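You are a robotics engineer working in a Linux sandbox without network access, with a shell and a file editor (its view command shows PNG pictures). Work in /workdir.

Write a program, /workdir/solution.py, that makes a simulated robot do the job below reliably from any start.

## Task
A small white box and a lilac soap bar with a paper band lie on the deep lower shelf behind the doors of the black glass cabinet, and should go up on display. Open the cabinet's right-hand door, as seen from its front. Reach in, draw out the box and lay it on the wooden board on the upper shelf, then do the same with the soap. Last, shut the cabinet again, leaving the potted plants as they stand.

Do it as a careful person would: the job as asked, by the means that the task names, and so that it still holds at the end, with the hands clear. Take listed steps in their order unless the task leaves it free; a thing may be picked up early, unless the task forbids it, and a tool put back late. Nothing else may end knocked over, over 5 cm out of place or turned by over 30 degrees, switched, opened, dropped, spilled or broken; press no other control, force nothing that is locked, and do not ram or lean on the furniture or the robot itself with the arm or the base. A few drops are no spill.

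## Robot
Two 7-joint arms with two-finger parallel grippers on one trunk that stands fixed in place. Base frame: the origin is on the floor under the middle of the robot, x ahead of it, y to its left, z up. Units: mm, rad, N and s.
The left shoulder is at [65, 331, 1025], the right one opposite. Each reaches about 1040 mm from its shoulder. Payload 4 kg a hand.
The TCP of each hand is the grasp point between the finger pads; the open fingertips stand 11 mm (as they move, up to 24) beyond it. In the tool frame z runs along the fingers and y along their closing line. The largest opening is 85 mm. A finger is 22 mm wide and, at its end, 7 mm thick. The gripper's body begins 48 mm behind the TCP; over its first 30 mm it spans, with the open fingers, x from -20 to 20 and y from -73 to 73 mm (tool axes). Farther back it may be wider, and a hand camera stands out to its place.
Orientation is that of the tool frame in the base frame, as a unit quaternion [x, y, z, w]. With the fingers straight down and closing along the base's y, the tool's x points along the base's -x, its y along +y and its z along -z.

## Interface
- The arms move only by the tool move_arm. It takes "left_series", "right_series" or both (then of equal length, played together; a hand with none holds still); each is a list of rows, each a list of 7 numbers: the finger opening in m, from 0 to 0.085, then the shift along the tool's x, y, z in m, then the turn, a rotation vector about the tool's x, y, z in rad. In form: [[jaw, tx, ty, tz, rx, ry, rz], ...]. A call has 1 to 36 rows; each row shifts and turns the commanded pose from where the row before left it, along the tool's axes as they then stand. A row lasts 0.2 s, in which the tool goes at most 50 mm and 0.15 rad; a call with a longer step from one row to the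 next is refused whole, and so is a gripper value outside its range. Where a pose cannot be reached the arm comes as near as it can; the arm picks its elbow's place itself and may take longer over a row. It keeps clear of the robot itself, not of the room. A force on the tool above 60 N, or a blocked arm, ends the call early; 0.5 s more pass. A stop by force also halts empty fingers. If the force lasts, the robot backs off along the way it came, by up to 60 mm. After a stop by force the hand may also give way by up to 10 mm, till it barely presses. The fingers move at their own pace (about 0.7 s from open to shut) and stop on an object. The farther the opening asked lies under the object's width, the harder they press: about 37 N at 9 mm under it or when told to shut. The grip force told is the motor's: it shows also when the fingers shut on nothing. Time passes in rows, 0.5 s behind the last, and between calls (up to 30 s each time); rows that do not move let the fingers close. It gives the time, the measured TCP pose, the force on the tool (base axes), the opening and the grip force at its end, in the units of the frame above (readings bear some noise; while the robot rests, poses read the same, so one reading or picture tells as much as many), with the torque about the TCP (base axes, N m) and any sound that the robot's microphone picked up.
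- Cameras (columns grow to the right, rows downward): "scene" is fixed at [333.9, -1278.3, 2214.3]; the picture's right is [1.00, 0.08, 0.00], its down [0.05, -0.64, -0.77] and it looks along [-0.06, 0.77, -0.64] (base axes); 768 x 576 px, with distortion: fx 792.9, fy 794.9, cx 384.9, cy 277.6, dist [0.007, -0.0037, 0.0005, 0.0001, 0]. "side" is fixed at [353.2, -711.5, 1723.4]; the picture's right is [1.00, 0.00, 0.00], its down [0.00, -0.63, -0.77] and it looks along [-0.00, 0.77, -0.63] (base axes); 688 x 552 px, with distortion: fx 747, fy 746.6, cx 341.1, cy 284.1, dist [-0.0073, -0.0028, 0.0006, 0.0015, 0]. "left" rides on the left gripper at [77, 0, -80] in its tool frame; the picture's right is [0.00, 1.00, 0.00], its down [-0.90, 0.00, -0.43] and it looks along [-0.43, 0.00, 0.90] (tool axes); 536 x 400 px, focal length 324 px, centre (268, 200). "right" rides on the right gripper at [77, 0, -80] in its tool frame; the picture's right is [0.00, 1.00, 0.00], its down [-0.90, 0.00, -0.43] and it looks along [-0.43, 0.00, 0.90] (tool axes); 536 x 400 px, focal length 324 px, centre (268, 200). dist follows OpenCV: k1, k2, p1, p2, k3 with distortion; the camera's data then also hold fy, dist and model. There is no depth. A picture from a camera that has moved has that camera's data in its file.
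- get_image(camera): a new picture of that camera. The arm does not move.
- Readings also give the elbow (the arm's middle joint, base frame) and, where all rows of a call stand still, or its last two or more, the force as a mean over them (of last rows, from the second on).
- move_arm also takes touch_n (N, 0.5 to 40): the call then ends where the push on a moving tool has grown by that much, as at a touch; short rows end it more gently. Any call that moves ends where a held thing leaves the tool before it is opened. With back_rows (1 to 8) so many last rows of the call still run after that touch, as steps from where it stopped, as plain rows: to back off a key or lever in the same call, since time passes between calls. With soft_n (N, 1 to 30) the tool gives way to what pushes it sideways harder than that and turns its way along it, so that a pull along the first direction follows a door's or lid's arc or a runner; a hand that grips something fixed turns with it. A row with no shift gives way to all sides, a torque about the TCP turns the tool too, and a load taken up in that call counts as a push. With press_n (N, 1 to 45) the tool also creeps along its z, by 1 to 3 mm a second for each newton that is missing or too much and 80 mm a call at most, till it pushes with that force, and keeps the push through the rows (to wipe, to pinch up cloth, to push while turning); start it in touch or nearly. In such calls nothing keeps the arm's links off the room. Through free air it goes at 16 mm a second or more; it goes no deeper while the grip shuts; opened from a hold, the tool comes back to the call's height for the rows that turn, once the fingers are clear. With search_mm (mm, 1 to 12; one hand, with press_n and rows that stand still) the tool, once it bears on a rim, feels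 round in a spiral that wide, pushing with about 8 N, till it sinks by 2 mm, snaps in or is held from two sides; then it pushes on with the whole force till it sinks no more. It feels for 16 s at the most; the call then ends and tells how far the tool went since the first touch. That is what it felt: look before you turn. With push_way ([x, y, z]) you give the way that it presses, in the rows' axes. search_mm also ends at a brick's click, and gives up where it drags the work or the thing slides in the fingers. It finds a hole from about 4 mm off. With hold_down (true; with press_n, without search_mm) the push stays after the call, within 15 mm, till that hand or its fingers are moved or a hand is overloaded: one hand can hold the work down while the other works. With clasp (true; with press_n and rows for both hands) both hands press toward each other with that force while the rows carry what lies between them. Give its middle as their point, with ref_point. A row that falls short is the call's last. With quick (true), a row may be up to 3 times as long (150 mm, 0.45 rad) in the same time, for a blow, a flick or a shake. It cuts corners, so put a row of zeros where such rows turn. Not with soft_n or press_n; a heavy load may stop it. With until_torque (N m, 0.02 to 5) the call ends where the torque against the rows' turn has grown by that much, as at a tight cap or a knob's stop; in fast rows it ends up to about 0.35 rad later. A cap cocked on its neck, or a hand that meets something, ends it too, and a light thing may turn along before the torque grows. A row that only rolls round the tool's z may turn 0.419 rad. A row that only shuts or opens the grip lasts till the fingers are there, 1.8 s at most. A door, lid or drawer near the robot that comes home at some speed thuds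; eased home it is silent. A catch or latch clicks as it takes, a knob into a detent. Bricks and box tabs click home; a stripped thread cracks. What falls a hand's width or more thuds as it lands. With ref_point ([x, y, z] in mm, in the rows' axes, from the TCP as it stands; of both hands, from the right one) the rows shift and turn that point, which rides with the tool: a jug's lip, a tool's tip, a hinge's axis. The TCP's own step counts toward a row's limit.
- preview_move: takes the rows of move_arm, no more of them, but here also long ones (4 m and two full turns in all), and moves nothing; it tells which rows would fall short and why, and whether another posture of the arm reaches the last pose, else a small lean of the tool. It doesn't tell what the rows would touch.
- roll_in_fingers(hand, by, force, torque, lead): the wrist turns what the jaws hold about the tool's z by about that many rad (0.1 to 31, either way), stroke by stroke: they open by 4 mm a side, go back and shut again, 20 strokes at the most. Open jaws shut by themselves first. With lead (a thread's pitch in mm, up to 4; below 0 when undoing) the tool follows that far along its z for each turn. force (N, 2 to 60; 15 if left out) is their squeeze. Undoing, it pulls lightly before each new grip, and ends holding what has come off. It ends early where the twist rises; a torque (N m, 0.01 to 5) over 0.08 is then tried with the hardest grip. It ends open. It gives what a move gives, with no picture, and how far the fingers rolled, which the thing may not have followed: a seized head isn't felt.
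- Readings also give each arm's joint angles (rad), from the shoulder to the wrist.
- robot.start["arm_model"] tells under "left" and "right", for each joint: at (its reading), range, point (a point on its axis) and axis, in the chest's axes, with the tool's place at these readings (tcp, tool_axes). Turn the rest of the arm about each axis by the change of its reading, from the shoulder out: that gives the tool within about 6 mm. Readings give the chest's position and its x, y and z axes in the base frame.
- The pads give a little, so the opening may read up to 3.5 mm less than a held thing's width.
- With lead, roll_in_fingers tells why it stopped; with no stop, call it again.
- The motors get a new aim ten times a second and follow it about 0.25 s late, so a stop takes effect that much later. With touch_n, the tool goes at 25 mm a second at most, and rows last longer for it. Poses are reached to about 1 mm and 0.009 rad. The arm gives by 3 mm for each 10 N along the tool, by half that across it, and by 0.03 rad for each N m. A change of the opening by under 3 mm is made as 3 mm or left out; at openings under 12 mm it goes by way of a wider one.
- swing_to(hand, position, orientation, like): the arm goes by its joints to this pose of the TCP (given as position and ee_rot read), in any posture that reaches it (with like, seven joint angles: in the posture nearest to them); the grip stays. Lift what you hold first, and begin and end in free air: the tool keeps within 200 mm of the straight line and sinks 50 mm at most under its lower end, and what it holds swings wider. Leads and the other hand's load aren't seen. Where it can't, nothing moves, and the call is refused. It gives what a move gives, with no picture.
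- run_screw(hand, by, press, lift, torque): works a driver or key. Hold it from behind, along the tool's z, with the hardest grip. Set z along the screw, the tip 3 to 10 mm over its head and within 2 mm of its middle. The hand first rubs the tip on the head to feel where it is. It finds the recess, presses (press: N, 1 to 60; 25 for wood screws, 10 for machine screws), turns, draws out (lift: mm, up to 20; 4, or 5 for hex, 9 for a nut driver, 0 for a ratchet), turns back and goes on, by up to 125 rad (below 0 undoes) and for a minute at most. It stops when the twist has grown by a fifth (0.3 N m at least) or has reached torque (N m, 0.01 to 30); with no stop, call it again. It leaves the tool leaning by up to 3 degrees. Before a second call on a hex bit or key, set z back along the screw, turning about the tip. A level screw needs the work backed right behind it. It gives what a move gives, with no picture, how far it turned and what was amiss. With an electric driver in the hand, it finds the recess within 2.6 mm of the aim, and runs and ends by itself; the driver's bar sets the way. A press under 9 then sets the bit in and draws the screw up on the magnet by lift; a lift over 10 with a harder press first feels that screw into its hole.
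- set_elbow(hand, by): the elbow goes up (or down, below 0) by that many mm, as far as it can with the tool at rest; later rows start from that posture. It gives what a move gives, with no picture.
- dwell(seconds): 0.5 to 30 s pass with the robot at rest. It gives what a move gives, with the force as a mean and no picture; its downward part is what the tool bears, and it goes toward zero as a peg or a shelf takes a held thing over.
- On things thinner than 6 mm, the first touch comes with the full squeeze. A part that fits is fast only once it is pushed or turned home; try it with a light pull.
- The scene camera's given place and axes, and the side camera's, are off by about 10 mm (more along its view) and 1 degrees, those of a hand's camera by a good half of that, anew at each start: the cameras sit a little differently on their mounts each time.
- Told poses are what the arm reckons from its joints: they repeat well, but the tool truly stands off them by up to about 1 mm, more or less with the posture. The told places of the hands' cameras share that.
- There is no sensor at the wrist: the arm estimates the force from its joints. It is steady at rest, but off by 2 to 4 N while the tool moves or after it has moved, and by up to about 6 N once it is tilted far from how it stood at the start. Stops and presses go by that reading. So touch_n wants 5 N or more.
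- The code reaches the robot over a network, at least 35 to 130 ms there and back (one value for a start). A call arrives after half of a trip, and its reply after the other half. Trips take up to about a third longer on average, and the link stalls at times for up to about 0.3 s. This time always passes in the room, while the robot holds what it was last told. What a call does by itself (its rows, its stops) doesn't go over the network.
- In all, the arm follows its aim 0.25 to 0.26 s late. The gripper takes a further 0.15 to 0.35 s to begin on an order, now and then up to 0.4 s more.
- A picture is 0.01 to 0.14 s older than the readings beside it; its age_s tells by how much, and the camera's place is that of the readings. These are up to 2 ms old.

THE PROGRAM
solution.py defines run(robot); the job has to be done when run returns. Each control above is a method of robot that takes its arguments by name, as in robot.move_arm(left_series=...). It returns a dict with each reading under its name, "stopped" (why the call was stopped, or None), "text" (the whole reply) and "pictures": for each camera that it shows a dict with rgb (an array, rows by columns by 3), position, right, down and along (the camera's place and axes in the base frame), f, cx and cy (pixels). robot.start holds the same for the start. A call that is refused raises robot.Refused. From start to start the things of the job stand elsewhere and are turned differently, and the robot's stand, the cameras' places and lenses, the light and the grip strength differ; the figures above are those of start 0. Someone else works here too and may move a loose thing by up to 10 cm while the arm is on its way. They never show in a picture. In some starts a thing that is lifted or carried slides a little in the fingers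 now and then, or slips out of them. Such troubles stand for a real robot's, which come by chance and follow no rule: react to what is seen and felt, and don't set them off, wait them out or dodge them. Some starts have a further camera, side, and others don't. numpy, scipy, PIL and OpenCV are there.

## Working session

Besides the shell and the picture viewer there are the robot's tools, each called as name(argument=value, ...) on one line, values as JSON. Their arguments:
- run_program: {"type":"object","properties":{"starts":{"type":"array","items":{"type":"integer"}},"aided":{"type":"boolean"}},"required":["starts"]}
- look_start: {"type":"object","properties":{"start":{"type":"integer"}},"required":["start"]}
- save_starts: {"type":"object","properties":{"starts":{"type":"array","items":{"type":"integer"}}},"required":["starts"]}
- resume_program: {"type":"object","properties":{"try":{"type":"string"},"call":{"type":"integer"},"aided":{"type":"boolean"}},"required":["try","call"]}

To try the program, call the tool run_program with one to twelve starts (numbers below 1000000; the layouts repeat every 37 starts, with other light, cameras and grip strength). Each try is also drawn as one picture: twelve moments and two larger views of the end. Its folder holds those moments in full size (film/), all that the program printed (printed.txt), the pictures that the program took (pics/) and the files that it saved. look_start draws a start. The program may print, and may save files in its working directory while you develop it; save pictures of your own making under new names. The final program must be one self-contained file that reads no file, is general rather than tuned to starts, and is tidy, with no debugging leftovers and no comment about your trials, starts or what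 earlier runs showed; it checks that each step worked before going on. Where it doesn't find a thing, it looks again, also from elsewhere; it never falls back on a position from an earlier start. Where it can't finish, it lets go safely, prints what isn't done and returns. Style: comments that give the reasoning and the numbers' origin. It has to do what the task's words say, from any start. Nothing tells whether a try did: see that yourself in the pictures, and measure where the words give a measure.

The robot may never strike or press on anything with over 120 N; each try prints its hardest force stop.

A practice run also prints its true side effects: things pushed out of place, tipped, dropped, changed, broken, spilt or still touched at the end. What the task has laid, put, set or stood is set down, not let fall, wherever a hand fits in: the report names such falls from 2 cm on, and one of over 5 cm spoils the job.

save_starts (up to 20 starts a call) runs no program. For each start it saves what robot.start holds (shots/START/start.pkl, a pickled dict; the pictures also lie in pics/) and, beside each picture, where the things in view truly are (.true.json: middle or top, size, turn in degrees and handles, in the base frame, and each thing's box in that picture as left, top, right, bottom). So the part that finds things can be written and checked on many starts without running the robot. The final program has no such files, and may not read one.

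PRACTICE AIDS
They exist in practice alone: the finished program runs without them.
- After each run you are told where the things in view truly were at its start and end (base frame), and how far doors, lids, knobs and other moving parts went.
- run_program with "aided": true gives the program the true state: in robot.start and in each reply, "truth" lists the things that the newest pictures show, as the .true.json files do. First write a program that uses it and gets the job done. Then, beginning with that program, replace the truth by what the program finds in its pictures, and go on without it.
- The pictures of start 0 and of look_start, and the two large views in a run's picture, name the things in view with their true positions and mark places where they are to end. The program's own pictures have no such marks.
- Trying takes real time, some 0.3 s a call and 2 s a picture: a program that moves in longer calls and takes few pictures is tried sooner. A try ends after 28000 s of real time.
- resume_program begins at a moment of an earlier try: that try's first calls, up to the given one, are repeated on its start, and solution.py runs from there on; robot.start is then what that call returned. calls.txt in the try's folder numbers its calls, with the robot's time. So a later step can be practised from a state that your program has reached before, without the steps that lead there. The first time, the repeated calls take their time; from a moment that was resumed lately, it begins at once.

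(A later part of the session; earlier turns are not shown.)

```bash
cd /workdir && cat p2_world.py p3_plan.py
```

```text
from p1_kin import *

LOWER, UPPER, BOARD_TOP = 743.0, 1049.0, 1063.0
HANDLE = np.array([-30.0, 324.0, 1058.0])

CABINET = np.array([
    [(3, -28, 710), (420, 700, 743)],
    [(3, -28, 0), (420, 700, 230)],
    [(3, -28, 0), (38, 2, 743)],
    [(3, 670, 0), (38, 700, 743)],
    [(3, -28, 743), (420, 0, 1423)],
    [(400, -28, 743), (420, 700, 1423)],
    [(-2, -30, 1351), (425, 702, 1423)],
    [(44, 0, 1041), (400, 672, 1049)],
    [(52, 60, 1031), (84, 672, 1049)],
    [(-4, 336, 743), (15, 700, 1351)],
    [(0, 420, 470), (10, 645, 715)],
    [(3, 672, 743), (420, 700, 1423)],
    [(80, 303, 743), (240, 700, 855)],
    [(240, 390, 743), (400, 700, 870)],
    [(140, 290, 1049), (400, 700, 1170)],
    [(60, 400, 1049), (140, 700, 1170)],
], float)
FAR_HANDLE = np.array([[(-36, 342, 995), (0, 354, 1121)]], float)
ROOM = np.array([
    [(-2000, 900, 0), (500, 1200, 2500)],
    [(10, 785, 0), (500, 1200, 2500)],
    [(-2000, 500, 0), (-790, 1000, 1100)],
    [(-260, -520, 0), (130, -140, 830)],
    [(-620, 700, 1560), (-360, 1000, 2500)],
    [(-2000, -900, 0), (-980, 500, 2500)],
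], float)
MONSTERA = np.array([
    [(-400, 100, 1690), (400, 700, 2200)],
    [(-170, 210, 1490), (60, 390, 1690)],
    [(0, 100, 1423), (400, 560, 1690)],
], float)
DOOR = np.array([[(-4, 0, 743), (15, 336, 1351)]], float)
NEAR_HANDLE = np.array([[(-36, 318, 995), (0, 330, 1121)]], float)
TRUNK = np.array([
    [(-92, -452, 685), (172, 452, 741)],
    [(-100, -100, 0), (100, 100, 700)],
    [(-85, -35, 740), (-15, 35, 1500)],
    [(-100, -110, 1460), (75, 110, 1640)],
], float)


class Frame:
    def __init__(self, x, y, yaw):
        self.origin, self.yaw, self.rot = np.array([x, y, 0.0]), yaw, about_z(yaw)

    def to_base(self, points):
        return np.asarray(points, float) @ self.rot.T + self.origin

    def from_base(self, points):
        return (np.asarray(points, float) - self.origin) @ self.rot

    def turned(self, angle, at=(0.0, 0.0, 0.0)):
        return Frame(*self.to_base(at)[:2], self.yaw + angle)


def box_distance(points, boxes):
    points, boxes = points.astype(np.float32), boxes.astype(np.float32)
    middle, half = boxes.mean(axis=1), (boxes[:, 1] - boxes[:, 0]) / 2
    outside, inside = 0.0, -np.inf
    for k in range(3):
        gap = np.abs(points[..., k] - middle[:, k].reshape((-1,) + (1,) * (points.ndim - 1))) - half[:, k].reshape((-1,) + (1,) * (points.ndim - 1))
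        outside, inside = outside + np.maximum(gap, 0) ** 2, np.maximum(inside, gap)
    return (np.sqrt(outside) + np.minimum(inside, 0)).min(axis=0)


def block_distance(points, centre, yaw, size):
    """Distance of points (..., n, 3) from level blocks (...), below zero inside."""
    x, y, z = np.moveaxis(points - centre[..., None, :], -1, 0)
    cos, sin = np.cos(yaw)[..., None], np.sin(yaw)[..., None]
    gaps = np.abs([cos * x + sin * y, cos * y - sin * x, z]) - size.reshape((3,) + (1,) * x.ndim) / 2
    return (np.linalg.norm(np.maximum(gaps, 0), axis=0) + np.minimum(gaps.max(axis=0), 0)).min(axis=-1)


def outline(centre, yaw, size):
    """Points (..., 16, 3) round level blocks, at half height."""
    ring = np.array([(x, y) for x in np.linspace(-1, 1, 5) for y in np.linspace(-1, 1, 5) if max(abs(x), abs(y)) == 1]) * size[:2] / 2
    return centre[..., None, :] + ring[:, :1] * level(yaw)[..., None, :] + ring[:, 1:] * level(yaw + np.pi / 2)[..., None, :]


def ball_distance(a, radius_a, b, radius_b):
    squared = (a * a).sum(-1)[..., :, None] + (b * b).sum(-1)[..., None, :] - 2 * a @ np.swapaxes(b, -1, -2)
    return (np.sqrt(np.maximum(squared, 0)) - radius_a[:, None] - radius_b).min(axis=(-1, -2))


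class Space:
    """The room that one arm has, with everything else standing still."""

    def __init__(self, arm, solids, other_balls, opening=85.0, load=(), touchable=()):
        self.arm, self.solids, self.other, self.touchable = arm, solids, other_balls, touchable
        self.hand = np.array(HAND_BALLS + finger_balls(opening) + list(load), float)
        self.body_count = len(arm.ball_link) + len(HAND_BALLS)
        links = np.r_[arm.ball_link, np.full(len(self.hand), 7)]
        self.moving, self.far, self.near = links >= 2, links >= 5, links <= 2
        self.near[np.flatnonzero(links == 3)[2:7]] = True
        self.hand_only, self.fore = links == 7, np.flatnonzero(links == 4)[:4]

    def bar_way(self, q, ahead):
        """Something unknown has stopped the arm at q on its way to ahead: fence off all that lies just before it."""
        (at, next_at), radius = self.arm.balls(np.array([q, ahead]), self.hand)
        fence = at + unit(next_at - at + 1e-9) * (radius[:, None] + 4)
        outside = np.all(np.linalg.norm(fence[:, None] - at, axis=2) > radius, axis=1)
        fence = fence[outside & (np.linalg.norm(next_at - at, axis=1) > 2)]
        self.other = np.vstack([self.other[0], fence]), np.r_[self.other[1], np.zeros(len(fence))]

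    def clearance(self, q):
        q = np.atleast_2d(q)
        if q.ndim > 2 or not len(q):
            return self.clearance(q.reshape(-1, 7)).reshape(q.shape[:-1]) if q.size else np.empty(q.shape[:-1])
        if len(q) > 400:
            return np.concatenate([self.clearance(q[i:i + 400]) for i in range(0, len(q), 400)])
        at, radius = self.arm.balls(q, self.hand)
        moving, size = at[:, self.moving], radius[self.moving]
        room = (box_distance(moving, TRUNK) - size).min(axis=1)
        for frame, boxes in self.solids:
            room = np.minimum(room, (box_distance(frame.from_base(moving), boxes) - size).min(axis=1))
        for frame, boxes in self.touchable:
            body = slice(5, self.body_count)
            room = np.minimum(room, (box_distance(frame.from_base(at[:, body]), boxes) - radius[body]).min(axis=1))
        room = np.minimum(room, ball_distance(moving, size, *self.other))
        return np.minimum(room, ball_distance(at[:, self.far], radius[self.far], at[:, self.near], radius[self.near]))
from p2_world import *

# How far (mm) the arm's outer parts go, roughly, for one rad of each joint.
LEVER = np.array([600.0, 700.0, 450.0, 550.0, 300.0, 330.0, 200.0])
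ELBOW_CALL = 700.0


def sweep(a, b):
    return np.linalg.norm((b - a) * LEVER, axis=-1)


def sweeps(a, b):
    a, b = a * LEVER, b * LEVER
    return np.sqrt(np.maximum((a * a).sum(1)[:, None] + (b * b).sum(1) - 2 * a @ b.T, 0))


def room_asked(q, ends, ends_room, margin):
    """A path keeps its margin, but for a funnel round an end that has less."""
    return np.minimum(margin, (ends_room - 3.0 + 0.06 * sweeps(q, ends)).min(axis=1))


class Tree:
    def __init__(self, roots, costs):
        self.q, self.cost = np.array(roots), np.array(costs, float)
        self.parent, self.by_elbow = np.full(len(roots), -1), np.zeros(len(roots), bool)

    def add(self, node, line, by_elbow):
        count = len(self.q)
        length = np.cumsum(sweep(np.vstack([self.q[node], line[:-1]]), line))
        self.cost = np.r_[self.cost, self.cost[node] + length + ELBOW_CALL * (by_elbow and not self.by_elbow[node])]
        self.q, self.by_elbow = np.vstack([self.q, line]), np.r_[self.by_elbow, np.full(len(line), by_elbow)]
        self.parent = np.r_[self.parent, node, count + np.arange(len(line) - 1)]
        return len(self.q) - 1

    def branch(self, node):
        nodes = [node]
        while self.parent[nodes[-1]] >= 0:
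            nodes.append(self.parent[nodes[-1]])
        return nodes


class Search:
    def __init__(self, space, start, goals, margin, rng, costs=None, loose=False):
        self.space, self.arm, self.margin, self.rng = space, space.arm, margin, rng
        self.trees = Tree([start], [0.0]), Tree(goals, np.zeros(len(goals)) if costs is None else costs)
        self.ends = np.vstack([start, goals])
        self.ends_room = space.clearance(self.ends)
        self.low, self.high = (self.arm.low, self.arm.high) if loose else (self.arm.easy_low, self.arm.easy_high)

    def grow(self, tree, nodes, aims, by_elbow, steps):
        nodes, alive = np.array(nodes), np.arange(len(nodes))
        arrived, lines, q = np.zeros(len(nodes), bool), [[] for _ in nodes], tree.q[nodes]
        for _ in range(0, steps, 6):
            if not len(alive):
                break
            block, sound, moving = [q], [], []
            for _ in range(6):
                _, strength, ways = np.linalg.svd(self.arm.jacobian(q)[2])
                gap = aims[alive] - q
                idle = ways[:, 6] * (ways[:, 6] * gap).sum(axis=1, keepdims=True)
                step = idle if by_elbow else gap - idle
                size = sweep(0, step)
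                q = q + step * np.minimum(1, 26 / (size[:, None] + 1e-9))
                easy = ((q > self.low) | (step > 0)) & ((q < self.high) | (step < 0))
                block.append(q)
                sound.append(easy.all(axis=1) & (strength[:, 5] > 30))
                moving.append(size > 5)
            block, sound, moving = np.stack(block, axis=1), np.stack(sound, axis=1), np.stack(moving, axis=1)
            if by_elbow:
                moves = np.diff(self.arm.elbow(block.reshape(-1, 7)).reshape(len(alive), 7, 3), axis=1)
                sound &= np.abs(moves[..., 2]) > 0.22 * np.linalg.norm(moves, axis=2)
            good = np.logical_and.accumulate(sound & moving, axis=1)
            if good.any():
                states = block[:, 1:][good]
                good[good] = self.space.clearance(states) >= room_asked(states, self.ends, self.ends_room, self.margin)
            for k, count in enumerate(np.logical_and.accumulate(good, axis=1).sum(axis=1)):
                lines[alive[k]].extend(block[k, 1:count + 1])
                arrived[alive[k]] = count < 6 and not moving[k, count]
            alive, q = alive[good.all(axis=1)], q[good.all(axis=1)]
        for k, line in enumerate(lines):
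            if len(line) > by_elbow:
                nodes[k] = tree.add(nodes[k], np.array(line), by_elbow)
        return nodes, arrived

    def join(self, side, nodes, targets):
        tree, other = self.trees[side], self.trees[1 - side]
        joins = []
        for by_elbow in (False, True, False):
            nodes, arrived = self.grow(tree, nodes, other.q[targets], by_elbow, 150)
            gaps = sweeps(tree.q[nodes], other.q) if len(nodes) else np.empty((0, 1))
            met = gaps.min(axis=1) < 35
            for node, gap in zip(nodes[met], gaps[met]):
                pair = node, int(np.argmin(gap))
                joins.append((tree.cost[pair[0]] + other.cost[pair[1]],) + (pair[::-1] if side else pair))
            nodes, targets = nodes[arrived & ~met], targets[arrived & ~met]
        return joins

    def run(self, rounds):
        first, goals = self.trees[0].q[0], self.trees[1]
        distance = sweep(goals.q, first) + goals.cost
        near = np.argsort(distance * self.rng.uniform(1, 1.4, len(distance)))[:20]
        joins = self.join(0, np.zeros(len(near), int), near)
        for i in range(rounds):
            if joins and min(joins)[0] < (1.2 + 0.02 * i) * distance.min() + 20 * i + 100:
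                break
            side = i % 2
            tree, other = self.trees[side], self.trees[1 - side]
            aims = tree.q[self.rng.integers(len(tree.q), size=24)] + self.rng.normal(size=(24, 7)) * self.rng.uniform(40, 300, (24, 1)) / LEVER
            aims[::4] = self.rng.uniform(self.low, self.high, (6, 7))
            aims = np.clip(aims, self.low, self.high)
            nodes = np.argmin(sweeps(aims, tree.q) + 0.3 * tree.cost, axis=1)
            nodes = np.r_[self.grow(tree, nodes[:18], aims[:18], False, 18)[0], self.grow(tree, nodes[18:], aims[18:], True, 18)[0]]
            joins += self.join(side, nodes, np.argmin(sweeps(tree.q[nodes], other.q) + self.rng.uniform(0.1, 0.9, (24, 1)) * other.cost, axis=1))
        self.rounds = i
        if not joins:
            return None
        (ahead, behind), (self.cost, a, b) = self.trees, min(joins)
        a, b = ahead.branch(a)[::-1], behind.branch(b)
        return np.vstack([ahead.q[a], behind.q[b]]), np.r_[ahead.by_elbow[a], False, behind.by_elbow[b[:-1]]]
```

```bash
cd /workdir && cat p4_body.py p6_door.py
```

```text
from p3_plan import *


class Stuck(Exception):
    pass


class Dropped(Exception):
    pass


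class Body:
    def __init__(self, robot):
        self.robot, self.now, self.rng = robot, robot.start, np.random.default_rng(1)
        self.arms = {hand: Arm(robot.start, hand) for hand in ("left", "right")}
        self.jaw = {hand: float(min(85.0, self.width(hand))) for hand in self.arms}
        self.aim = {hand: self.pose(hand) for hand in self.arms}
        self.held, self.stops = None, 0
        self.log = []  #DEV

    def joints(self, hand):
        return np.array(self.now[hand + "_joint angles"], float)

    def pose(self, hand):
        return np.array(self.now[hand + "_position"], float), Rotation.from_quat(self.now[hand + "_ee_rot"]).as_matrix()

    def force(self, hand):
        return np.array(self.now[hand + "_ft_force"], float)

    def width(self, hand):
        return self.now[hand + "_width"]

    def squeeze(self, hand):
        return self.now[hand + "_grasp_force"]

    def send(self, hand, positions, axes, loaded=False, **options):
        """One call through tool poses; tells why it was stopped, or None."""
        at, tool = self.aim[hand]
        at, tool = np.vstack([at, positions]), np.concatenate([[tool], axes])
        shifts = np.einsum("nji,nj->ni", tool[:-1], np.diff(at, axis=0)) / 1000
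        turns = Rotation.from_matrix(tool[:-1].transpose(0, 2, 1) @ tool[1:]).as_rotvec()
        rows = np.c_[np.full(len(shifts), self.jaw[hand] / 1000), shifts, turns]
        before = self.joints(hand)  #DEV
        self.now = self.robot.move_arm(**{hand + "_series": rows.tolist()}, **options)
        self.log.append((hand, before, positions, axes, self.joints(hand), self.now["stopped"], self.pose(hand)))  #DEV
        if self.now["stopped"]: print("STOPPED", self.now["stopped"], self.force(hand))  #DEV
        here, turned = self.pose(hand)
        astray = np.linalg.norm(here - at[-1]) > 2.0 or Rotation.from_matrix(turned.T @ tool[-1]).magnitude() > 0.015
        self.aim[hand] = (here, turned) if self.now["stopped"] or astray and not loaded else (at[-1], tool[-1])
        if self.held and hand == self.held.hand and not self.holds(hand, self.held.across):
            raise Dropped
        return self.now["stopped"]

    def holds(self, hand, width):
        return self.squeeze(hand) > 3 and width - 4 < self.width(hand) < width + 8

    def glide(self, hand, positions, axes, step=20.0, **options):
        """Straight lines through tool poses, step mm in a row."""
        poses = [self.aim[hand]] + list(zip(positions, axes))
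        at, tool = map(np.concatenate, zip(*(straight(a, b, step) for a, b in zip(poses, poses[1:]))))
        for i in range(0, len(at), 36):
            if self.send(hand, at[i:i + 36], tool[i:i + 36], **options):
                break
        return self.now["stopped"]

    def shift(self, hand, by, step=20.0, **options):
        return self.glide(hand, [self.aim[hand][0] + by], [self.aim[hand][1]], step, **options)

    def grip(self, hand, opening):
        self.jaw[hand] = float(opening)
        self.now = self.robot.move_arm(**{hand + "_series": [[self.jaw[hand] / 1000] + [0.0] * 6]})
        return self.width(hand)

    def paced(self, space, line):
        """Postures, one for each row, along a line of postures: slow in tight places and round corners."""
        at, tool = space.arm.pose(line)
        steps = np.diff(line, axis=0)
        turns = Rotation.from_matrix(tool[:-1].transpose(0, 2, 1) @ tool[1:]).magnitude()
        ways = unit(steps * LEVER + 1e-9)
        corners = np.arccos(np.clip((ways[1:] * ways[:-1]).sum(axis=1), -1, 1))
        rows = np.max([np.linalg.norm(np.diff(at, axis=0), axis=1) / np.clip(space.clearance(line[1:]) + 8, 20, 42),
                       turns / 0.12, np.abs(steps).max(axis=1) / 0.14], axis=0)
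        rows = np.r_[0, np.cumsum(rows + 0.4 * (np.r_[corners, 0] + np.r_[0, corners]))]
        marks = np.linspace(0, rows[-1], int(rows[-1]) + 2)[1:]
        return np.stack([np.interp(marks, rows, line[:, i]) for i in range(7)], axis=1)

    def back_off(self, space, line):
        """After a stop on a line of postures: go back by three rows, and keep later paths off the spot."""
        arm, here = space.arm, self.joints(space.arm.hand)
        self.stops += 1
        if self.stops > 6:
            raise Stuck("the arms keep being stopped")
        row = int(np.argmin(sweep(line, here)))
        space.bar_way(here, line[min(row + 2, len(line) - 1)])
        self.send(arm.hand, *arm.pose(line[row::-1][:4]))

    def follow(self, space, path, by_elbow):
        """Go along a planned path; False where the arm has left it."""
        arm, hand = space.arm, space.arm.hand
        for part in np.split(np.arange(1, len(path)), np.flatnonzero(np.diff(by_elbow[1:])) + 1):
            if by_elbow[part[0]]:
                rise = arm.elbow(path[part[-1]])[0, 2] - arm.elbow(self.joints(hand))[0, 2]
                self.now = self.robot.set_elbow(hand=hand, by=float(rise + 2.5 * np.sign(rise)))
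                print("   elbow %.0f miss %.0f" % (rise, sweep(self.joints(hand), path[part[-1]])))  #DEV
                if sweep(self.joints(hand), path[part[-1]]) > 60:
                    return False
                continue
            rows = self.paced(space, path[part[0] - 1:part[-1] + 1])
            while len(rows):
                count = 24 if arm.easy(np.vstack([self.joints(hand), rows[:24]])).all() else 5
                line = np.vstack([self.joints(hand), rows[:count]])
                if self.send(hand, *arm.pose(line[1:])):
                    self.back_off(space, line)
                    return False
                if sweep(self.joints(hand), rows[:count][-1]) > 60:
                    print("   rows", len(rows[:count]), "miss %.0f" % sweep(self.joints(hand), rows[:count][-1]), (self.joints(hand) - rows[:count][-1]).round(2), self.joints(hand).round(2))  #DEV
                    return False
                rows = rows[count:]
        return True

    def search(self, space, goals, costs, margin):
        for share, rounds, loose in ((1.0, 100, False), (0.7, 150, False), (0.7, 300, False), (0.5, 600, True)):
            search = Search(space, self.joints(space.arm.hand), goals, margin * share, self.rng, costs, loose)
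            plan = search.run(rounds)
            if plan:
                print("  path", space.arm.hand, "share", share, "rounds", search.rounds, "cost %.0f" % search.cost, "t %.1f" % self.now["t"])  #DEV
                return plan
            print("  no path", space.arm.hand, "share", share, "goals", len(goals), "ends", search.ends_room[:6].round())  #DEV
        return None

    def travel(self, space, goals, costs=None, margin=30.0):
        """Bring an arm to one of the postures; gives its number, or None where no way is found."""
        for _ in range(8):
            plan = self.search(space, goals, costs, margin) if len(goals) else None
            if plan is None:
                break
            if self.follow(space, *plan):
                return int(np.argmin(sweep(goals, plan[0][-1])))
        return None

    def able(self, space, q, positions, axes, room):
        """Which postures q (n, 7) can go through the tool poses, off their joint limits and with so much room."""
        if not len(q):
            return np.zeros(0, bool)
        path, follows = space.arm.track(q, positions, axes)
        good = (follows & space.arm.easy(path)).all(axis=1)
        good[good] = (space.clearance(path[good]) >= room).all(axis=1)
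        return good

    def entries(self, space, positions, axes, room):
        """Postures at the first of the tool poses from which the arm can go through the rest."""
        q = space.arm.postures(positions[0], axes[0], 48)
        return q[self.able(space, q, positions, axes, room)]

    def reach(self, space, positions, axes, work=None, room=8.0, margin=22.0):
        """Bring the tool to the beginning of one of several strokes (n, poses), the earlier the better.

        Gives its number, or None. A straight line is taken where it will do."""
        arm, hand, work = space.arm, space.arm.hand, work or space
        here = self.joints(hand)
        lines, follows = arm.track(np.tile(here, (len(positions), 1)), *straight(arm.pose(here), (positions[:, 0], axes[:, 0]), 12))
        for k in np.flatnonzero((follows & arm.easy(lines)).all(axis=1) & self.able(work, lines[:, -1], positions, axes, room)):
            line = np.vstack([here, lines[k]])
            rooms = space.clearance(line)
            if np.all(rooms >= room_asked(line, line[[0, -1]], rooms[[0, -1]], 0.7 * margin)):
                if self.follow(space, line, np.zeros(len(line), bool)):
                    return k
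                break
        goals = [self.entries(work, *stroke, room) for stroke in zip(positions, axes)]
        number = np.repeat(np.arange(len(goals)), [len(q) for q in goals])
        k = self.travel(space, np.concatenate(goals), 300.0 * number / len(goals), margin)
        return None if k is None else number[k]
from p4_body import *

OTHER = {"left": "right", "right": "left"}
BAR_HEADING, BAR_OPENING, BAR_BACK = np.radians(45), 24.0, 45.0


class Cell(Body):
    def __init__(self, robot):
        super().__init__(robot)
        self.cabinet, self.door, self.things = None, 0.0, {}
        self.way, self.open_grips, self.bar_offset, self.at_door = None, None, np.zeros(3), False

    def balls(self, hand, q=None):
        q = self.joints(hand) if q is None else q
        at, radius = self.arms[hand].balls(q, np.array(HAND_BALLS + finger_balls(self.jaw[hand]), float))
        return at.reshape(-1, 3), np.tile(radius, len(at))

    def space(self, hand, opening=None, door=None, alone=False, touching=False, overhead=MONSTERA):
        at, radius = self.balls(OTHER[hand])
        other = (at[:9], radius[:9]) if alone else (at, radius)
        leaf = self.cabinet.turned(self.door if door is None else door)
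        opening = self.jaw[hand] if opening is None else opening
        solids = [(self.cabinet, np.concatenate([CABINET, FAR_HANDLE, ROOM, overhead])), (leaf, DOOR)]
        solids += [thing.solid(self.cabinet) for thing in self.things.values() if thing.centre is not None and thing is not self.held]
        if touching:
            return Space(self.arms[hand], [], other, opening, touchable=solids)
        return Space(self.arms[hand], solids + [(leaf, NEAR_HANDLE)], other, opening, self.held.balls() if self.held else ())

    def duck(self, hand):
        """A wrist that starts among the monstera's low leaves goes straight down first, and back if need be."""
        at, radius = self.balls(hand)
        near = box_distance(self.cabinet.from_base(at), MONSTERA[1:2]) - radius < 25
        if near.any():
            space, (position, axes) = self.space(hand, overhead=MONSTERA[:1]), self.aim[hand]
            depth = (at[:, 2] + radius)[near].max() - MONSTERA[1, 0, 2] + 25
            shifts = np.array([(-back, 0, -depth) for back in (0, 20, 40, 70)]) @ self.cabinet.rot.T
            lines, follows = space.arm.track(np.tile(self.joints(hand), (4, 1)), *straight((position, axes), (position + shifts, np.array([axes] * 4))))
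            rooms = np.minimum(space.clearance(lines), 30).mean(axis=1) - 100 * ~follows.all(axis=1) - np.arange(4)
            print("duck", hand, depth, rooms)  #DEV
            self.shift(hand, shifts[np.argmax(rooms)], 15)

    def make_way(self, hand, balls, doors=()):
        """Move an idle arm out of the room that the other arm and the door will sweep."""
        arm, here = self.arms[hand], self.joints(hand)
        swept = Space(arm, [(self.cabinet.turned(angle), np.concatenate([DOOR, NEAR_HANDLE])) for angle in doors], balls)
        if swept.clearance(here)[0] > 28:
            return
        anywhere = self.rng.uniform(arm.easy_low, arm.easy_high, (4000, 7))
        known = np.array([here, self.robot.start[hand + "_joint angles"]])[np.arange(4000) % 2]
        goals = np.clip(known + (anywhere - known) * self.rng.random((4000, 1)), arm.easy_low + 0.1, arm.easy_high - 0.1)
        goals = goals[self.space(hand).clearance(goals) > 30]
        goals = goals[swept.clearance(goals) > 30]
        print('make way', len(goals))  #DEV
        if self.travel(self.space(hand), goals[:400]) is None:
            raise Stuck(f"the {hand} arm finds no place to wait")

    def bar_pose(self, angle, way, back=0.0):
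        """Tool poses that hold the handle's bar 11 mm inside the foremost corner of the pads."""
        pitch, up, rate = np.transpose(way)
        leaf, heading = self.cabinet.turned(angle), np.clip(BAR_HEADING + rate * angle, -1.0, 1.0)
        corner = 24 * np.cos(pitch) + 11 * np.sin(pitch)
        place = HANDLE + self.bar_offset - level(heading) * (corner - 11 + back)[..., None] + np.multiply.outer(15 * np.sin(pitch) + 12, [0, 0, 1])
        return leaf.to_base(place), leaf.rot @ aimed(heading, pitch, up)

    def door_ways(self, widest, let_go):
        """Ways (pitch, camera side, turn in the fingers) that swing the door farthest, with their postures."""
        arm, grips = self.arms["right"], []
        for pitch in np.radians([0, 20, 35, 45, 55]):
            for up in (1, -1):
                grips += [np.r_[q, pitch, up, 0] for q in arm.postures(*self.bar_pose(0, (pitch, up, 0), BAR_BACK), 36)]
        grips = np.reshape(grips, (-1, 10))
        grips = grips[arm.easy(grips[:, :7]) & (self.space("right", BAR_OPENING, 0, alone=True).clearance(grips[:, :7]) > 15)]
        if not len(grips):
            raise Stuck("the handle is out of reach")
        grips = grips[self.rng.integers(len(grips), size=2500)]
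        paths, ways, best = grips[:, None, :7], grips[:, 7:], None
        ways[:, 2] = self.rng.uniform(-1.8, 0.2, len(ways))
        for angle in np.arange(0, widest + 0.01, np.radians(5)):
            space = self.space("right", 8.0, angle, alone=True, touching=True)
            q, good = arm.refine(paths[:, -1], *self.bar_pose(angle, ways), 8)
            good &= arm.easy(q) & (space.clearance(q) > (20 if angle > 0.2 else 5))
            paths, ways = np.concatenate([paths, q[:, None]], axis=1)[good], ways[good]
            if len(ways) < 4:
                break
            free = np.ones(len(ways), bool)
            if let_go:
                q, free = arm.refine(paths[:, -1], *self.bar_pose(angle, ways, BAR_BACK), 8)
                free &= arm.easy(q) & (space.clearance(q) > 20)
            if free.sum() >= 4:
                best = angle, paths[free], ways[free]
        if best is None:
            raise Stuck("the door can't be swung from here")
        return best

    def ease(self, axes):
        """Shift the grip point so that the force along these axes of the door dies down."""
        force = self.force("right") @ self.cabinet.turned(self.door).rot * axes
        self.bar_offset = self.bar_offset + 0.15 * (force - np.clip(force, -3, 3))

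    def take_handle(self):
        self.grip("right", BAR_OPENING)
        self.glide("right", *zip(self.bar_pose(self.door, self.way)), 5, touch_n=8)
        if not 5 < self.grip("right", 0) < 12:
            self.grip("right", BAR_OPENING)
            self.glide("right", *zip(self.bar_pose(self.door, self.way, BAR_BACK)))
            return False
        print("handle", self.width("right"), self.force("right"))  #DEV
        self.ease([1, 1, 1] if self.door == 0 else [0, 1, 1])
        self.at_door = True
        return True

    def leave_handle(self):
        self.grip("right", BAR_OPENING)
        self.glide("right", *zip(self.bar_pose(self.door, self.way, BAR_BACK)), 15)
        self.at_door = False

    def swing_door(self, angle, step=3.0, **options):
        angles = np.linspace(self.door, angle, int(np.degrees(abs(angle - self.door)) / step) + 2)[1:]
        for part in np.array_split(angles, (len(angles) + 7) // 8):
            stopped = self.send("right", *map(np.array, zip(*(self.bar_pose(a, self.way) for a in part))), loaded=True, **options)
            self.door = part[-1]
            print("door %.1f" % np.degrees(self.door), (self.force("right") @ self.cabinet.turned(self.door).rot).round(1), self.width("right"), self.bar_offset.round(1), {k: v for k, v in self.now.items() if "sound" in k or "hear" in k})  #DEV
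            if stopped or self.width("right") < 4:
                return False
            self.ease([0, 1, 1])
        return True

    def open_door(self, let_go):
        for hand in self.arms:
            self.duck(hand)
        widest, paths, ways = self.door_ways(np.radians(100 if let_go else 90), let_go)
        costs = 300 * np.abs(ways[:, 2])
        self.jaw["right"] = BAR_OPENING
        plan = self.search(self.space("right", alone=True), paths[:, 0], costs, 30.0)
        if plan is None:
            raise Stuck("no way to the handle")
        k = np.argmin(sweep(paths[:, 0], plan[0][-1]) + 0.01 * costs)
        self.make_way("left", self.balls("right", np.vstack([plan[0][::4], paths[k, ::2]])), np.linspace(0.2, widest, 7))
        if not self.follow(self.space("right"), *plan) and self.travel(self.space("right"), paths[k, :1]) is None:
            raise Stuck("no way to the handle")
        self.way, self.open_grips = ways[k], (paths[:, -1], ways)
        print("way", np.degrees(widest), self.way)  #DEV
        self.sight_handle()
        if not self.take_handle():
            raise Stuck("the handle was missed")
        if not (self.swing_door(np.radians(4), 1.0) and self.swing_door(widest)):
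            raise Stuck("the door did not open")
        if let_go:
            self.leave_handle()

    def shut_door(self):
        if not self.at_door:
            q, ways = self.open_grips
            q, good = self.arms["right"].refine(q, *self.bar_pose(self.door, ways, BAR_BACK), 8)
            self.jaw["right"] = BAR_OPENING
            k = self.travel(self.space("right"), q[good])
            if k is None:
                raise Stuck("no way back to the handle")
            self.way = ways[good][k]
            self.sight_handle()
            if not self.take_handle():
                raise Stuck("the handle was missed")
        angles = np.linspace(self.door, 0, 12)
        path = self.arms["right"].track(self.joints("right"), *map(np.array, zip(*(self.bar_pose(a, self.way) for a in angles))))[0][0]
        self.make_way("left", self.balls("right", path), angles)
        if not self.swing_door(np.radians(3)):
            raise Stuck("the door did not swing back")
        self.swing_door(np.radians(-1), 0.5, touch_n=10)
        self.door = 0.0
        self.leave_handle()
```

```bash
cd /workdir && cat p7_shelf.py
```

```text
from p6_door import *

PITCH = np.radians(32)
GRIP_HEIGHT = 25.5


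class Thing:
    def __init__(self, name, size, squeeze=0.0):
        self.name, self.size, self.squeeze = name, np.array(size, float), squeeze
        self.centre, self.yaw, self.in_hand = None, 0.0, None

    @property
    def foot(self):
        return self.centre[2] - self.size[2] / 2

    def solid(self, cabinet):
        half = self.size / 2
        return cabinet.turned(self.yaw, self.centre), np.array([[-half, half]]) + [0, 0, self.centre[2]]

    def distance(self, points):
        return block_distance(points, self.centre, np.asarray(self.yaw), self.size)

    def balls(self):
        """Balls, in the tool frame, that cover the thing as it is held."""
        offset, skew = self.in_hand
        ring = outline(offset, np.asarray(skew), self.size - 20)
        return np.c_[ring @ aimed(0.0, PITCH), np.full(len(ring), 15.0)]


def on_tool(points, positions, axes):
    return points @ np.swapaxes(axes, -1, -2) + positions[..., None, :]


def backed(position, axes, distance):
    return position - axes[..., 2] * distance


class Draws(dict):
    """Random choices, thinned out together."""

    __getattr__, __setattr__ = dict.__getitem__, dict.__setitem__

    def keep(self, which):
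        return Draws({name: values[which] for name, values in self.items()})


class Shelf(Cell):
    def __init__(self, robot):
        super().__init__(robot)
        self.box, self.soap = Thing("box", (100, 40, 26), 9.0), Thing("soap", (75, 50, 26), 22.0)
        self.board = Thing("board", (220, 140, 14))
        self.things = {thing.name: thing for thing in (self.box, self.soap, self.board)}

    def hand_room(self, hand, positions, axes, opening=60.0):
        """Quick test of tool poses (n, poses) in the cabinet's frame: the room left for hand and wrist."""
        balls = np.array(HAND_BALLS + finger_balls(opening)[5::7] + finger_balls(opening)[6::7] + WRIST_BALLS, float)
        at = on_tool(balls[:, :3], positions, axes)
        fixed = np.concatenate([CABINET[4:], FAR_HANDLE])
        room = np.minimum(box_distance(at, fixed), box_distance(at @ about_z(self.door), DOOR)) - balls[:, 3]
        span = np.linalg.norm(at[..., -1, :] - self.cabinet.from_base(self.arms[hand].shoulder), axis=-1)
        return np.minimum(room.min(axis=-1), np.minimum(732 - span, span - 330)).min(axis=-1)

    def free_room(self, thing, points):
        """Room between points (..., n, 3) and the cabinet's walls, the plants and the other loose thing."""
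        room = box_distance(points, CABINET[4:]).min(axis=-1)
        for other in (self.box, self.soap):
            if other is not thing and other.centre is not None:
                room = np.minimum(room, other.distance(points))
        return room

    def fitting(self, hand, d, positions, axes, opening):
        room = self.hand_room(hand, positions, axes, opening)
        d.cost = d.cost + 400 / np.clip(room, 1, 30)
        return d.keep(room > 9)

    def headings(self, spots):
        """Random headings for tool positions (n, 3) that put the wrist, 255 mm behind, into the doorway."""
        wrist = self.rng.uniform(55, 280 + 0.6 * np.maximum(260 - spots[:, 0], 0))
        return np.arcsin(np.clip((spots[:, 1] - wrist) / 255, -0.9, 0.9))

    def grasps(self, hand, thing, d, most_skew):
        count = len(d.cost)
        d.across = (self.rng.random(count) < 0.35) & (thing.size[0] < 78)
        d.skew = self.rng.uniform(-most_skew, most_skew, count)
        d.heading = wrap(d.yaw - d.skew + d.across * np.pi / 2, np.pi)
        d.along = self.rng.uniform(-0.3, -0.08, count) * np.where(d.across, thing.size[1], thing.size[0])
        d.opening = np.minimum(np.where(d.across, thing.size[0], thing.size[1]) + self.rng.uniform(12, 40, count), 85.0)
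        d = d.keep(np.flatnonzero(np.abs(d.centre[:, 1] - 255 * np.sin(d.heading) - 210) < 170)[:4000])
        axes = aimed(d.heading, PITCH)
        at = d.centre + level(d.heading + d.skew) * d.along[:, None] + [0, 0, GRIP_HEIGHT - thing.size[2] / 2]
        fingers = on_tool(finger_points(d.opening), at, axes)
        own, others = block_distance(fingers, d.centre, d.yaw, thing.size), self.free_room(thing, fingers)
        d.grasp_at = np.stack([at + [0, 0, 22] - 45 * level(d.heading), backed(at, axes, 25), at, at + [0, 0, 12]], axis=1)
        d.grasp_axes = np.stack([axes] * 4, axis=1)
        d.cost = d.cost + 2000 * d.skew ** 2 + 0.06 * (d.along + 10) ** 2 + 200 / np.clip(own, 1, 12) + 150 / np.clip(others, 1, 12)
        d = d.keep((own > 3.5) & (others > 3.0))
        return self.fitting(hand, d, d.grasp_at, d.grasp_axes, 70.0)

    def drags(self, hand, thing, count=12000):
        """Strokes that press both fingertips on a thing's top and slide it, turning it as the hand turns."""
        d, share = Draws(cost=np.zeros(count)), np.linspace(0, 1, 6)
        spot = np.c_[self.rng.uniform((110 if thing.foot < UPPER - 5 else 140, 55), (330, 260), (count, 2)), np.full(count, thing.centre[2])]
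        d.centre = thing.centre + (spot - thing.centre) * np.sqrt(self.rng.uniform(0.03, 1, (count, 1)))
        bend = self.rng.normal(0, 30, (count, 1, 3)) * [1, 1, 0] * (4 * share * (1 - share))[:, None]
        centres = thing.centre + share[:, None] * (d.centre - thing.centre)[:, None] + bend
        length = np.linalg.norm(np.diff(centres, axis=1), axis=2).sum(axis=1)
        first = self.headings(centres[:, 0])
        slant = np.abs(level(first - thing.yaw)[:, :2]) + 1e-6
        lever = np.minimum(((thing.size[1::-1] / 2 - [6.5, 9.0]) / slant).min(axis=1), 32.0)
        most = 3.5e-4 * lever * length
        angle = np.clip(self.headings(d.centre) - first, -most, most)
        d.yaw, d.spread = wrap(thing.yaw + angle, np.pi), 2 * lever - 7
        axes = aimed(first[:, None] + angle[:, None] * share, self.rng.choice([PITCH, 0.8 * PITCH], (count, 1)))
        tips = np.c_[np.full(count, -11.0), np.zeros(count), tip_reach(d.spread)]
        at = centres + [0, 0, thing.size[2] / 2 - 3.0] - np.einsum("nkij,nj->nki", axes, tips)
        rest = self.free_room(thing, outline(thing.centre, np.asarray(thing.yaw), thing.size))
        rooms = self.free_room(thing, outline(centres[:, 1:], thing.yaw + angle[:, None] * share[1:], thing.size))
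        d.drag_at = np.concatenate([at[:, :1] + [0, 0, 18] - 30 * level(first)[:, None], at[:, :1] + [0, 0, 9], at, at[:, -1:] + [0, 0, 14]], axis=1)
        d.drag_axes = axes[:, [0, 0, 0, 1, 2, 3, 4, 5, 5]]
        d.cost = 110 + 0.2 * length + 30 * np.abs(angle) + 100 / np.clip(rooms.min(axis=1), 2, 15) + 200 / np.clip(rooms[:, -1], 2, 30)
        d = d.keep(np.flatnonzero((rooms.min(axis=1) > min(4.0, rest - 1)) & (centres[..., 0].min(axis=1) > min(90, thing.centre[0] - 1)))[:6000])
        return self.fitting(hand, d, d.drag_at[:, ::2], d.drag_axes[:, ::2], 40.0)

    def in_base(self, positions, axes):
        return self.cabinet.to_base(positions), self.cabinet.rot @ axes

    def doable(self, hand, d, kinds):
        """Of the draws, the cheapest whose strokes the arm can do: (cost, first kind, draw), or None."""
        found, order = [], np.argsort(d.cost)
        for k in order[np.unique(np.geomspace(1, len(order), 60).astype(int) - 1)] if len(order) else ():
            if len(found) > 3 or found and d.cost[k] > min(f[0] for f in found):
                break
            here, way = self.joints(hand)[None], 0.0
            for kind in kinds:
                space = self.space(hand, d.opening[k] if kind == "grasp" else d.spread[k], touching=True)
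                entries = self.entries(space, *self.in_base(d[kind + "_at"][k], d[kind + "_axes"][k]), 7.0)
                if len(entries) < 2:
                    break
                way += 0.02 * sweeps(entries, here).min() + 30 / len(entries)
            else:
                found.append((d.cost[k] + way, kinds[0], d.keep(k)))
        return min(found, key=lambda f: f[0], default=None)

    def next_stroke(self, hand, thing, most_skew):
        """A grasp; else a drag that leads to one; else a drag that turns the thing toward one."""
        d = Draws(cost=np.zeros(4000), centre=np.tile(thing.centre, (4000, 1)), yaw=np.full(4000, thing.yaw))
        plans = [self.doable(hand, self.grasps(hand, thing, d, most_skew), ["grasp"])]
        if not plans[0] or plans[0][0] > 190:
            d = self.drags(hand, thing)
            plans.append(self.doable(hand, self.grasps(hand, thing, d.keep(np.tile(np.arange(len(d.cost)), 3)), 0.03), ["drag", "grasp"]))
            if not any(plans):
                d.cost = d.cost + 600 * np.abs(wrap(d.yaw, np.pi / (2 if thing.size[0] < 78 else 1))) + 0.5 * np.linalg.norm(d.centre[:, :2] - [170, 170], axis=1)
                plans.append(self.doable(hand, d, ["drag"]))
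        print("  plans", [p and round(p[0]) for p in plans])  #DEV
        return min(filter(None, plans), key=lambda plan: plan[0], default=(0, None, None))[1:]

    def clear_way(self, hand, thing):
        """A drag that takes the other loose thing away from this one and from the room in front of it."""
        other = self.soap if thing is self.box else self.box
        if other.centre is None or abs(other.foot - thing.foot) > 20 or other.foot > UPPER + 5:
            return other, None
        d = self.drags(hand, other)
        lane = thing.centre + np.linspace(0, 1, 5)[:, None] * (np.r_[100, 170, thing.centre[2]] - thing.centre)
        d.cost = d.cost - 2 * np.minimum(np.linalg.norm(d.centre[:, None] - lane, axis=2).min(axis=1), 140)
        plan = self.doable(hand, d, ["drag"])
        return other, plan and plan[2]

    def go_near(self, hand, spots, spread, pitch=PITCH):
        """Take the tool, pointing in, through places (u, v, z) of the cabinet's frame, give or take a spread."""
        d = Draws(off=self.rng.uniform(-1, 1, (600, 3)), heading=self.rng.uniform(-1.0, 0.7, (600, 1)))
        d.at, d.axes = spots + (d.off * spread)[:, None], aimed(d.heading + np.zeros(len(spots)), pitch)
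        d.cost = 8 * (d.off ** 2).sum(axis=1) + 20 * np.abs(d.heading[:, 0] - self.heading(hand) / 2)
        d = self.fitting(hand, d, d.at, d.axes, self.jaw[hand])
        d = d.keep(np.argsort(d.cost)[np.unique(np.geomspace(1, len(d.cost), 20).astype(int) - 1)]) if len(d.cost) else d
        positions, axes = self.in_base(d.at, d.axes)
        k = self.reach(self.space(hand), positions, axes, room=12.0) if len(d.cost) else None
        return k is not None and not (len(spots) > 1 and self.glide(hand, positions[k, 1:], axes[k, 1:], 30))

    def heading(self, hand):
        along = self.pose(hand)[1][:, 2] @ self.cabinet.rot
        return np.arctan2(along[1], along[0])

    def front_edge(self):
        """How far out the upper shelf, or the board on it, stands."""
        if self.board.centre is None:
            return 10.0
        return min(44.0, outline(self.board.centre, np.asarray(self.board.yaw), self.board.size)[:, 0].min())

    def survey(self, hand, upper):
        spots, u = [(-30, 180, 1175)] if upper else [(90, 170, 860)], self.front_edge() - 60
        if not upper and self.pose(hand)[0][2] > UPPER:
            spots = [(u, 170, 1130), (u, 170, 1000), (u, 170, 860)] + spots
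        if not any(self.go_near(hand, np.array(way), (10, 45, 10), np.radians(26)) for way in (spots, spots[-1:])):
            raise Stuck("the hand finds no way into the cabinet")
        self.look(hand)

    def clamp(self, hand, thing, width):
        """Shut the fingers step by step till they squeeze as hard as the thing needs."""
        self.grip(hand, width + 1.0)
        while self.squeeze(hand) < thing.squeeze - 3 and self.jaw[hand] > width - 9:
            self.grip(hand, self.jaw[hand] - max(3.2, (thing.squeeze - self.squeeze(hand)) / 3.3 + 1))
        print("  clamp", self.jaw[hand], self.width(hand), self.squeeze(hand))  #DEV
        return self.holds(hand, width)

    def approach(self, hand, thing, positions, axes, opening):
        """Go to a stroke's beginning and look again. Gives the stroke, fitted to what is seen now, or None."""
        self.jaw[hand] = opening
        centre, yaw = thing.centre, thing.yaw
        if self.reach(self.space(hand), *self.in_base(positions[None], axes[None]), self.space(hand, touching=True), 6.0) is None:
            return None
        self.grip(hand, opening)
        self.look(hand)
        if thing.centre is None or np.linalg.norm(thing.centre - centre) > 6 or abs(wrap(thing.yaw - yaw, np.pi)) > 0.08:
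            return None
        swing = about_z(0.5 * wrap(thing.yaw - yaw, np.pi))
        return self.in_base((positions - centre) @ swing.T + thing.centre, swing @ axes)

    def drag(self, hand, thing, draw):
        print("  drag", thing.name, thing.centre.round(), round(np.degrees(thing.yaw)), "to", draw.centre.round(), round(np.degrees(draw.yaw)), "spread", draw.spread.round())  #DEV
        stroke = self.approach(hand, thing, draw.drag_at, draw.drag_axes, draw.spread)
        if stroke:
            positions, axes = stroke
            if not self.glide(hand, positions[1:2], axes[1:2], 8, touch_n=7):
                self.glide(hand, positions[2:8], axes[2:8], 8, loaded=True)
            print("   pressing", self.force(hand))  #DEV
            self.shift(hand, [0, 0, 16] - 12 * level(self.heading(hand) + self.cabinet.yaw), 10)
            self.look(hand)
            print("   now", thing.centre, np.degrees(thing.yaw))  #DEV

    def grasp(self, hand, thing, draw):
        print("  grasp", thing.name, thing.centre.round(), round(np.degrees(thing.yaw)), "heading %.0f skew %.0f along %.0f open %.0f" % (np.degrees(draw.heading), np.degrees(draw.skew), draw.along, draw.opening), "across" * int(draw.across))  #DEV
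        stroke = self.approach(hand, thing, draw.grasp_at, draw.grasp_axes, draw.opening)
        if stroke:
            positions, axes = stroke
            width = thing.size[0 if draw.across else 1]
            if not self.glide(hand, positions[1:3], axes[1:3], 8, touch_n=7) and self.clamp(hand, thing, width):
                thing.in_hand = np.array([-draw.along, 0, thing.size[2] / 2 - GRIP_HEIGHT]), draw.across * np.pi / 2
                if not self.shift(hand, [0, 0, 14], 8) and self.holds(hand, width):
                    self.look(hand)  #DEV
                    self.held, thing.hand, thing.across = thing, hand, width
                    return True
            self.grip(hand, draw.opening)
            self.glide(hand, positions[:1], axes[:1])
            self.look(hand)
        return False

    def pick(self, hand, thing):
        for attempt in range(14):
            if thing.centre is None:
                self.seek(hand, thing)
            kind, draw = self.next_stroke(hand, thing, np.radians(6 + attempt / 2))
            if kind == "grasp":
                if self.grasp(hand, thing, draw):
                    return
            elif kind == "drag" and attempt % 5 < 4:
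                self.drag(hand, thing, draw)
            else:
                other, draw = self.clear_way(hand, thing)
                if draw:
                    self.drag(hand, other, draw)
        raise Stuck(f"the {thing.name} could not be gripped")

    def spots(self, hand, thing, in_hand, opening):
        """Ways to lay a held thing wholly on the board."""
        board, count = self.board, 3000
        d = Draws(heading=self.rng.uniform(-1.0, 0.6, count), cost=np.zeros(count))
        d.centre = board.centre + np.c_[self.rng.uniform(-1, 1, (count, 2)) * (board.size[:2] / 2 - 25), np.zeros(count)] @ about_z(board.yaw).T
        d.centre[:, 2], d.yaw = BOARD_TOP + thing.size[2] / 2, d.heading + in_hand[1]
        ring = outline(d.centre, d.yaw, thing.size)
        inset = (board.size[:2] / 2 - np.abs((ring - board.centre) @ about_z(board.yaw))[..., :2]).min(axis=(1, 2))
        axes = aimed(d.heading, PITCH)
        at = d.centre - level(d.heading) * in_hand[0][0] - [0, 0, in_hand[0][2]]
        way_in = np.concatenate([ring, ring - 50 * level(d.heading)[:, None], on_tool(finger_points(opening), at, axes)], axis=1)
        room = self.free_room(thing, way_in)
        d.at = np.stack([at + [0, 0, 18] - 30 * level(d.heading), at + [0, 0, 16], at, at + [0, 0, 18] - 55 * level(d.heading)], axis=1)
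        d.axes = np.stack([axes] * 4, axis=1)
        d.cost = 250 / np.clip(inset + 2, 1, 18) + 150 / np.clip(room, 1, 18) + 0.5 * np.maximum(130 - d.centre[:, 0], 0)
        d = d.keep((inset > 2) & (room > 4) & (d.centre[:, 0] > 100))
        return self.fitting(hand, d, d.at, d.axes, opening)

    def lay(self, hand, thing):
        opening = min(85.0, thing.across + 16)
        for _ in range(4):
            d = self.spots(hand, thing, thing.in_hand, opening)
            if thing is self.box:
                later = self.spots(hand, self.soap, (np.array([12.0, 0, -12.5]), 0.0), 66.0)
                later = later.keep(np.argsort(later.cost)[:150])
                spare = block_distance(np.stack([later.centre, later.centre - 50 * level(later.heading)], axis=1), d.centre[:, None], d.yaw[:, None], thing.size)
                d.cost = d.cost + (later.cost + 4 * np.maximum(58 - spare, 0)).min(axis=1, initial=999)
            d = d.keep(np.argsort(d.cost)[:36:3])
            positions, axes = self.in_base(d.at, d.axes)
            k = self.reach(self.space(hand), positions, axes, self.space(hand, opening, touching=True), 6.0, 18.0) if len(d.cost) else None
            if k is None:
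                continue
            seen = self.board.centre, self.board.yaw
            self.look(hand)
            if np.linalg.norm(self.board.centre - seen[0]) > 8 or abs(wrap(self.board.yaw - seen[1], np.pi)) > 0.08:
                continue
            print("  lay at", d.centre[k].round(), np.degrees(d.yaw[k]).round(), "cost", d.cost[k].round())  #DEV
            self.glide(hand, positions[k, 1:2], axes[k, 1:2], 12)
            self.shift(hand, [0, 0, -17.5], 4, touch_n=6)
            print("  down", self.force(hand), self.cabinet.from_base(self.pose(hand)[0]))  #DEV
            self.grip(hand, opening)
            self.held, thing.centre, thing.yaw = None, d.centre[k], d.yaw[k]
            self.glide(hand, positions[k, 3:], axes[k, 3:], 12)
            self.look(hand)
            return
        raise Stuck(f"no place on the board for the {thing.name}")

    def carry_up(self, hand, thing):
        ahead = thing.in_hand[0][0] + thing.size[0] / 2
        u = self.front_edge() - ahead - 25
        spots = np.array([(u, 170, LOWER + 75), (u, 170, 900), (u, 170, 1000), (u, 170, 1135)])
        if not self.go_near(hand, spots, (6, 70, 8)) and not self.go_near(hand, spots[-1:], (6, 70, 8)):
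            raise Stuck(f"no way up with the {thing.name}")
        self.look(hand)

    def better_hand(self):
        d = Draws(cost=np.zeros(300))
        d.at = self.rng.uniform((200, 80, 769), (330, 240, 769), (300, 3))[:, None]
        d.at[::2, 0, 2] = BOARD_TOP + 40
        d.axes = aimed(self.rng.uniform(-0.9, 0.7, (300, 1)), PITCH)
        counts = {}
        for hand, arm in self.arms.items():
            space = self.space(hand, 60.0, np.radians(85), alone=True, touching=True)
            postures = [arm.postures(at[0], axes[0], 12) for at, axes in zip(*self.in_base(d.at, d.axes))]
            counts[hand] = sum(np.any(arm.easy(q) & (space.clearance(q) > 8)) for q in postures)
        print("coverage", counts)  #DEV
        return "right" if counts["right"] > 1.15 * counts["left"] else "left"

    def put_on_show(self, hand, thing):
        for _ in range(4):
            self.survey(hand, upper=False)
            self.pick(hand, thing)
            print("picked", thing.name, self.now["t"])  #DEV
            try:
                self.carry_up(hand, thing)
                self.lay(hand, thing)
                print("laid", thing.name, thing.centre, np.degrees(thing.yaw), self.now["t"])  #DEV
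                return
            except Dropped:
                print("DROPPED at", self.cabinet.from_base(self.pose(hand)[0]), self.now["text"])  #DEV
                self.held, thing.centre = None, None
                self.look(hand)

    def job(self):
        hand = self.better_hand()
        self.open_door(let_go=hand == "right")
        self.survey(hand, upper=True)
        for thing in (self.box, self.soap):
            self.put_on_show(hand, thing)
        self.survey(hand, upper=True)
        self.shut_door()
```

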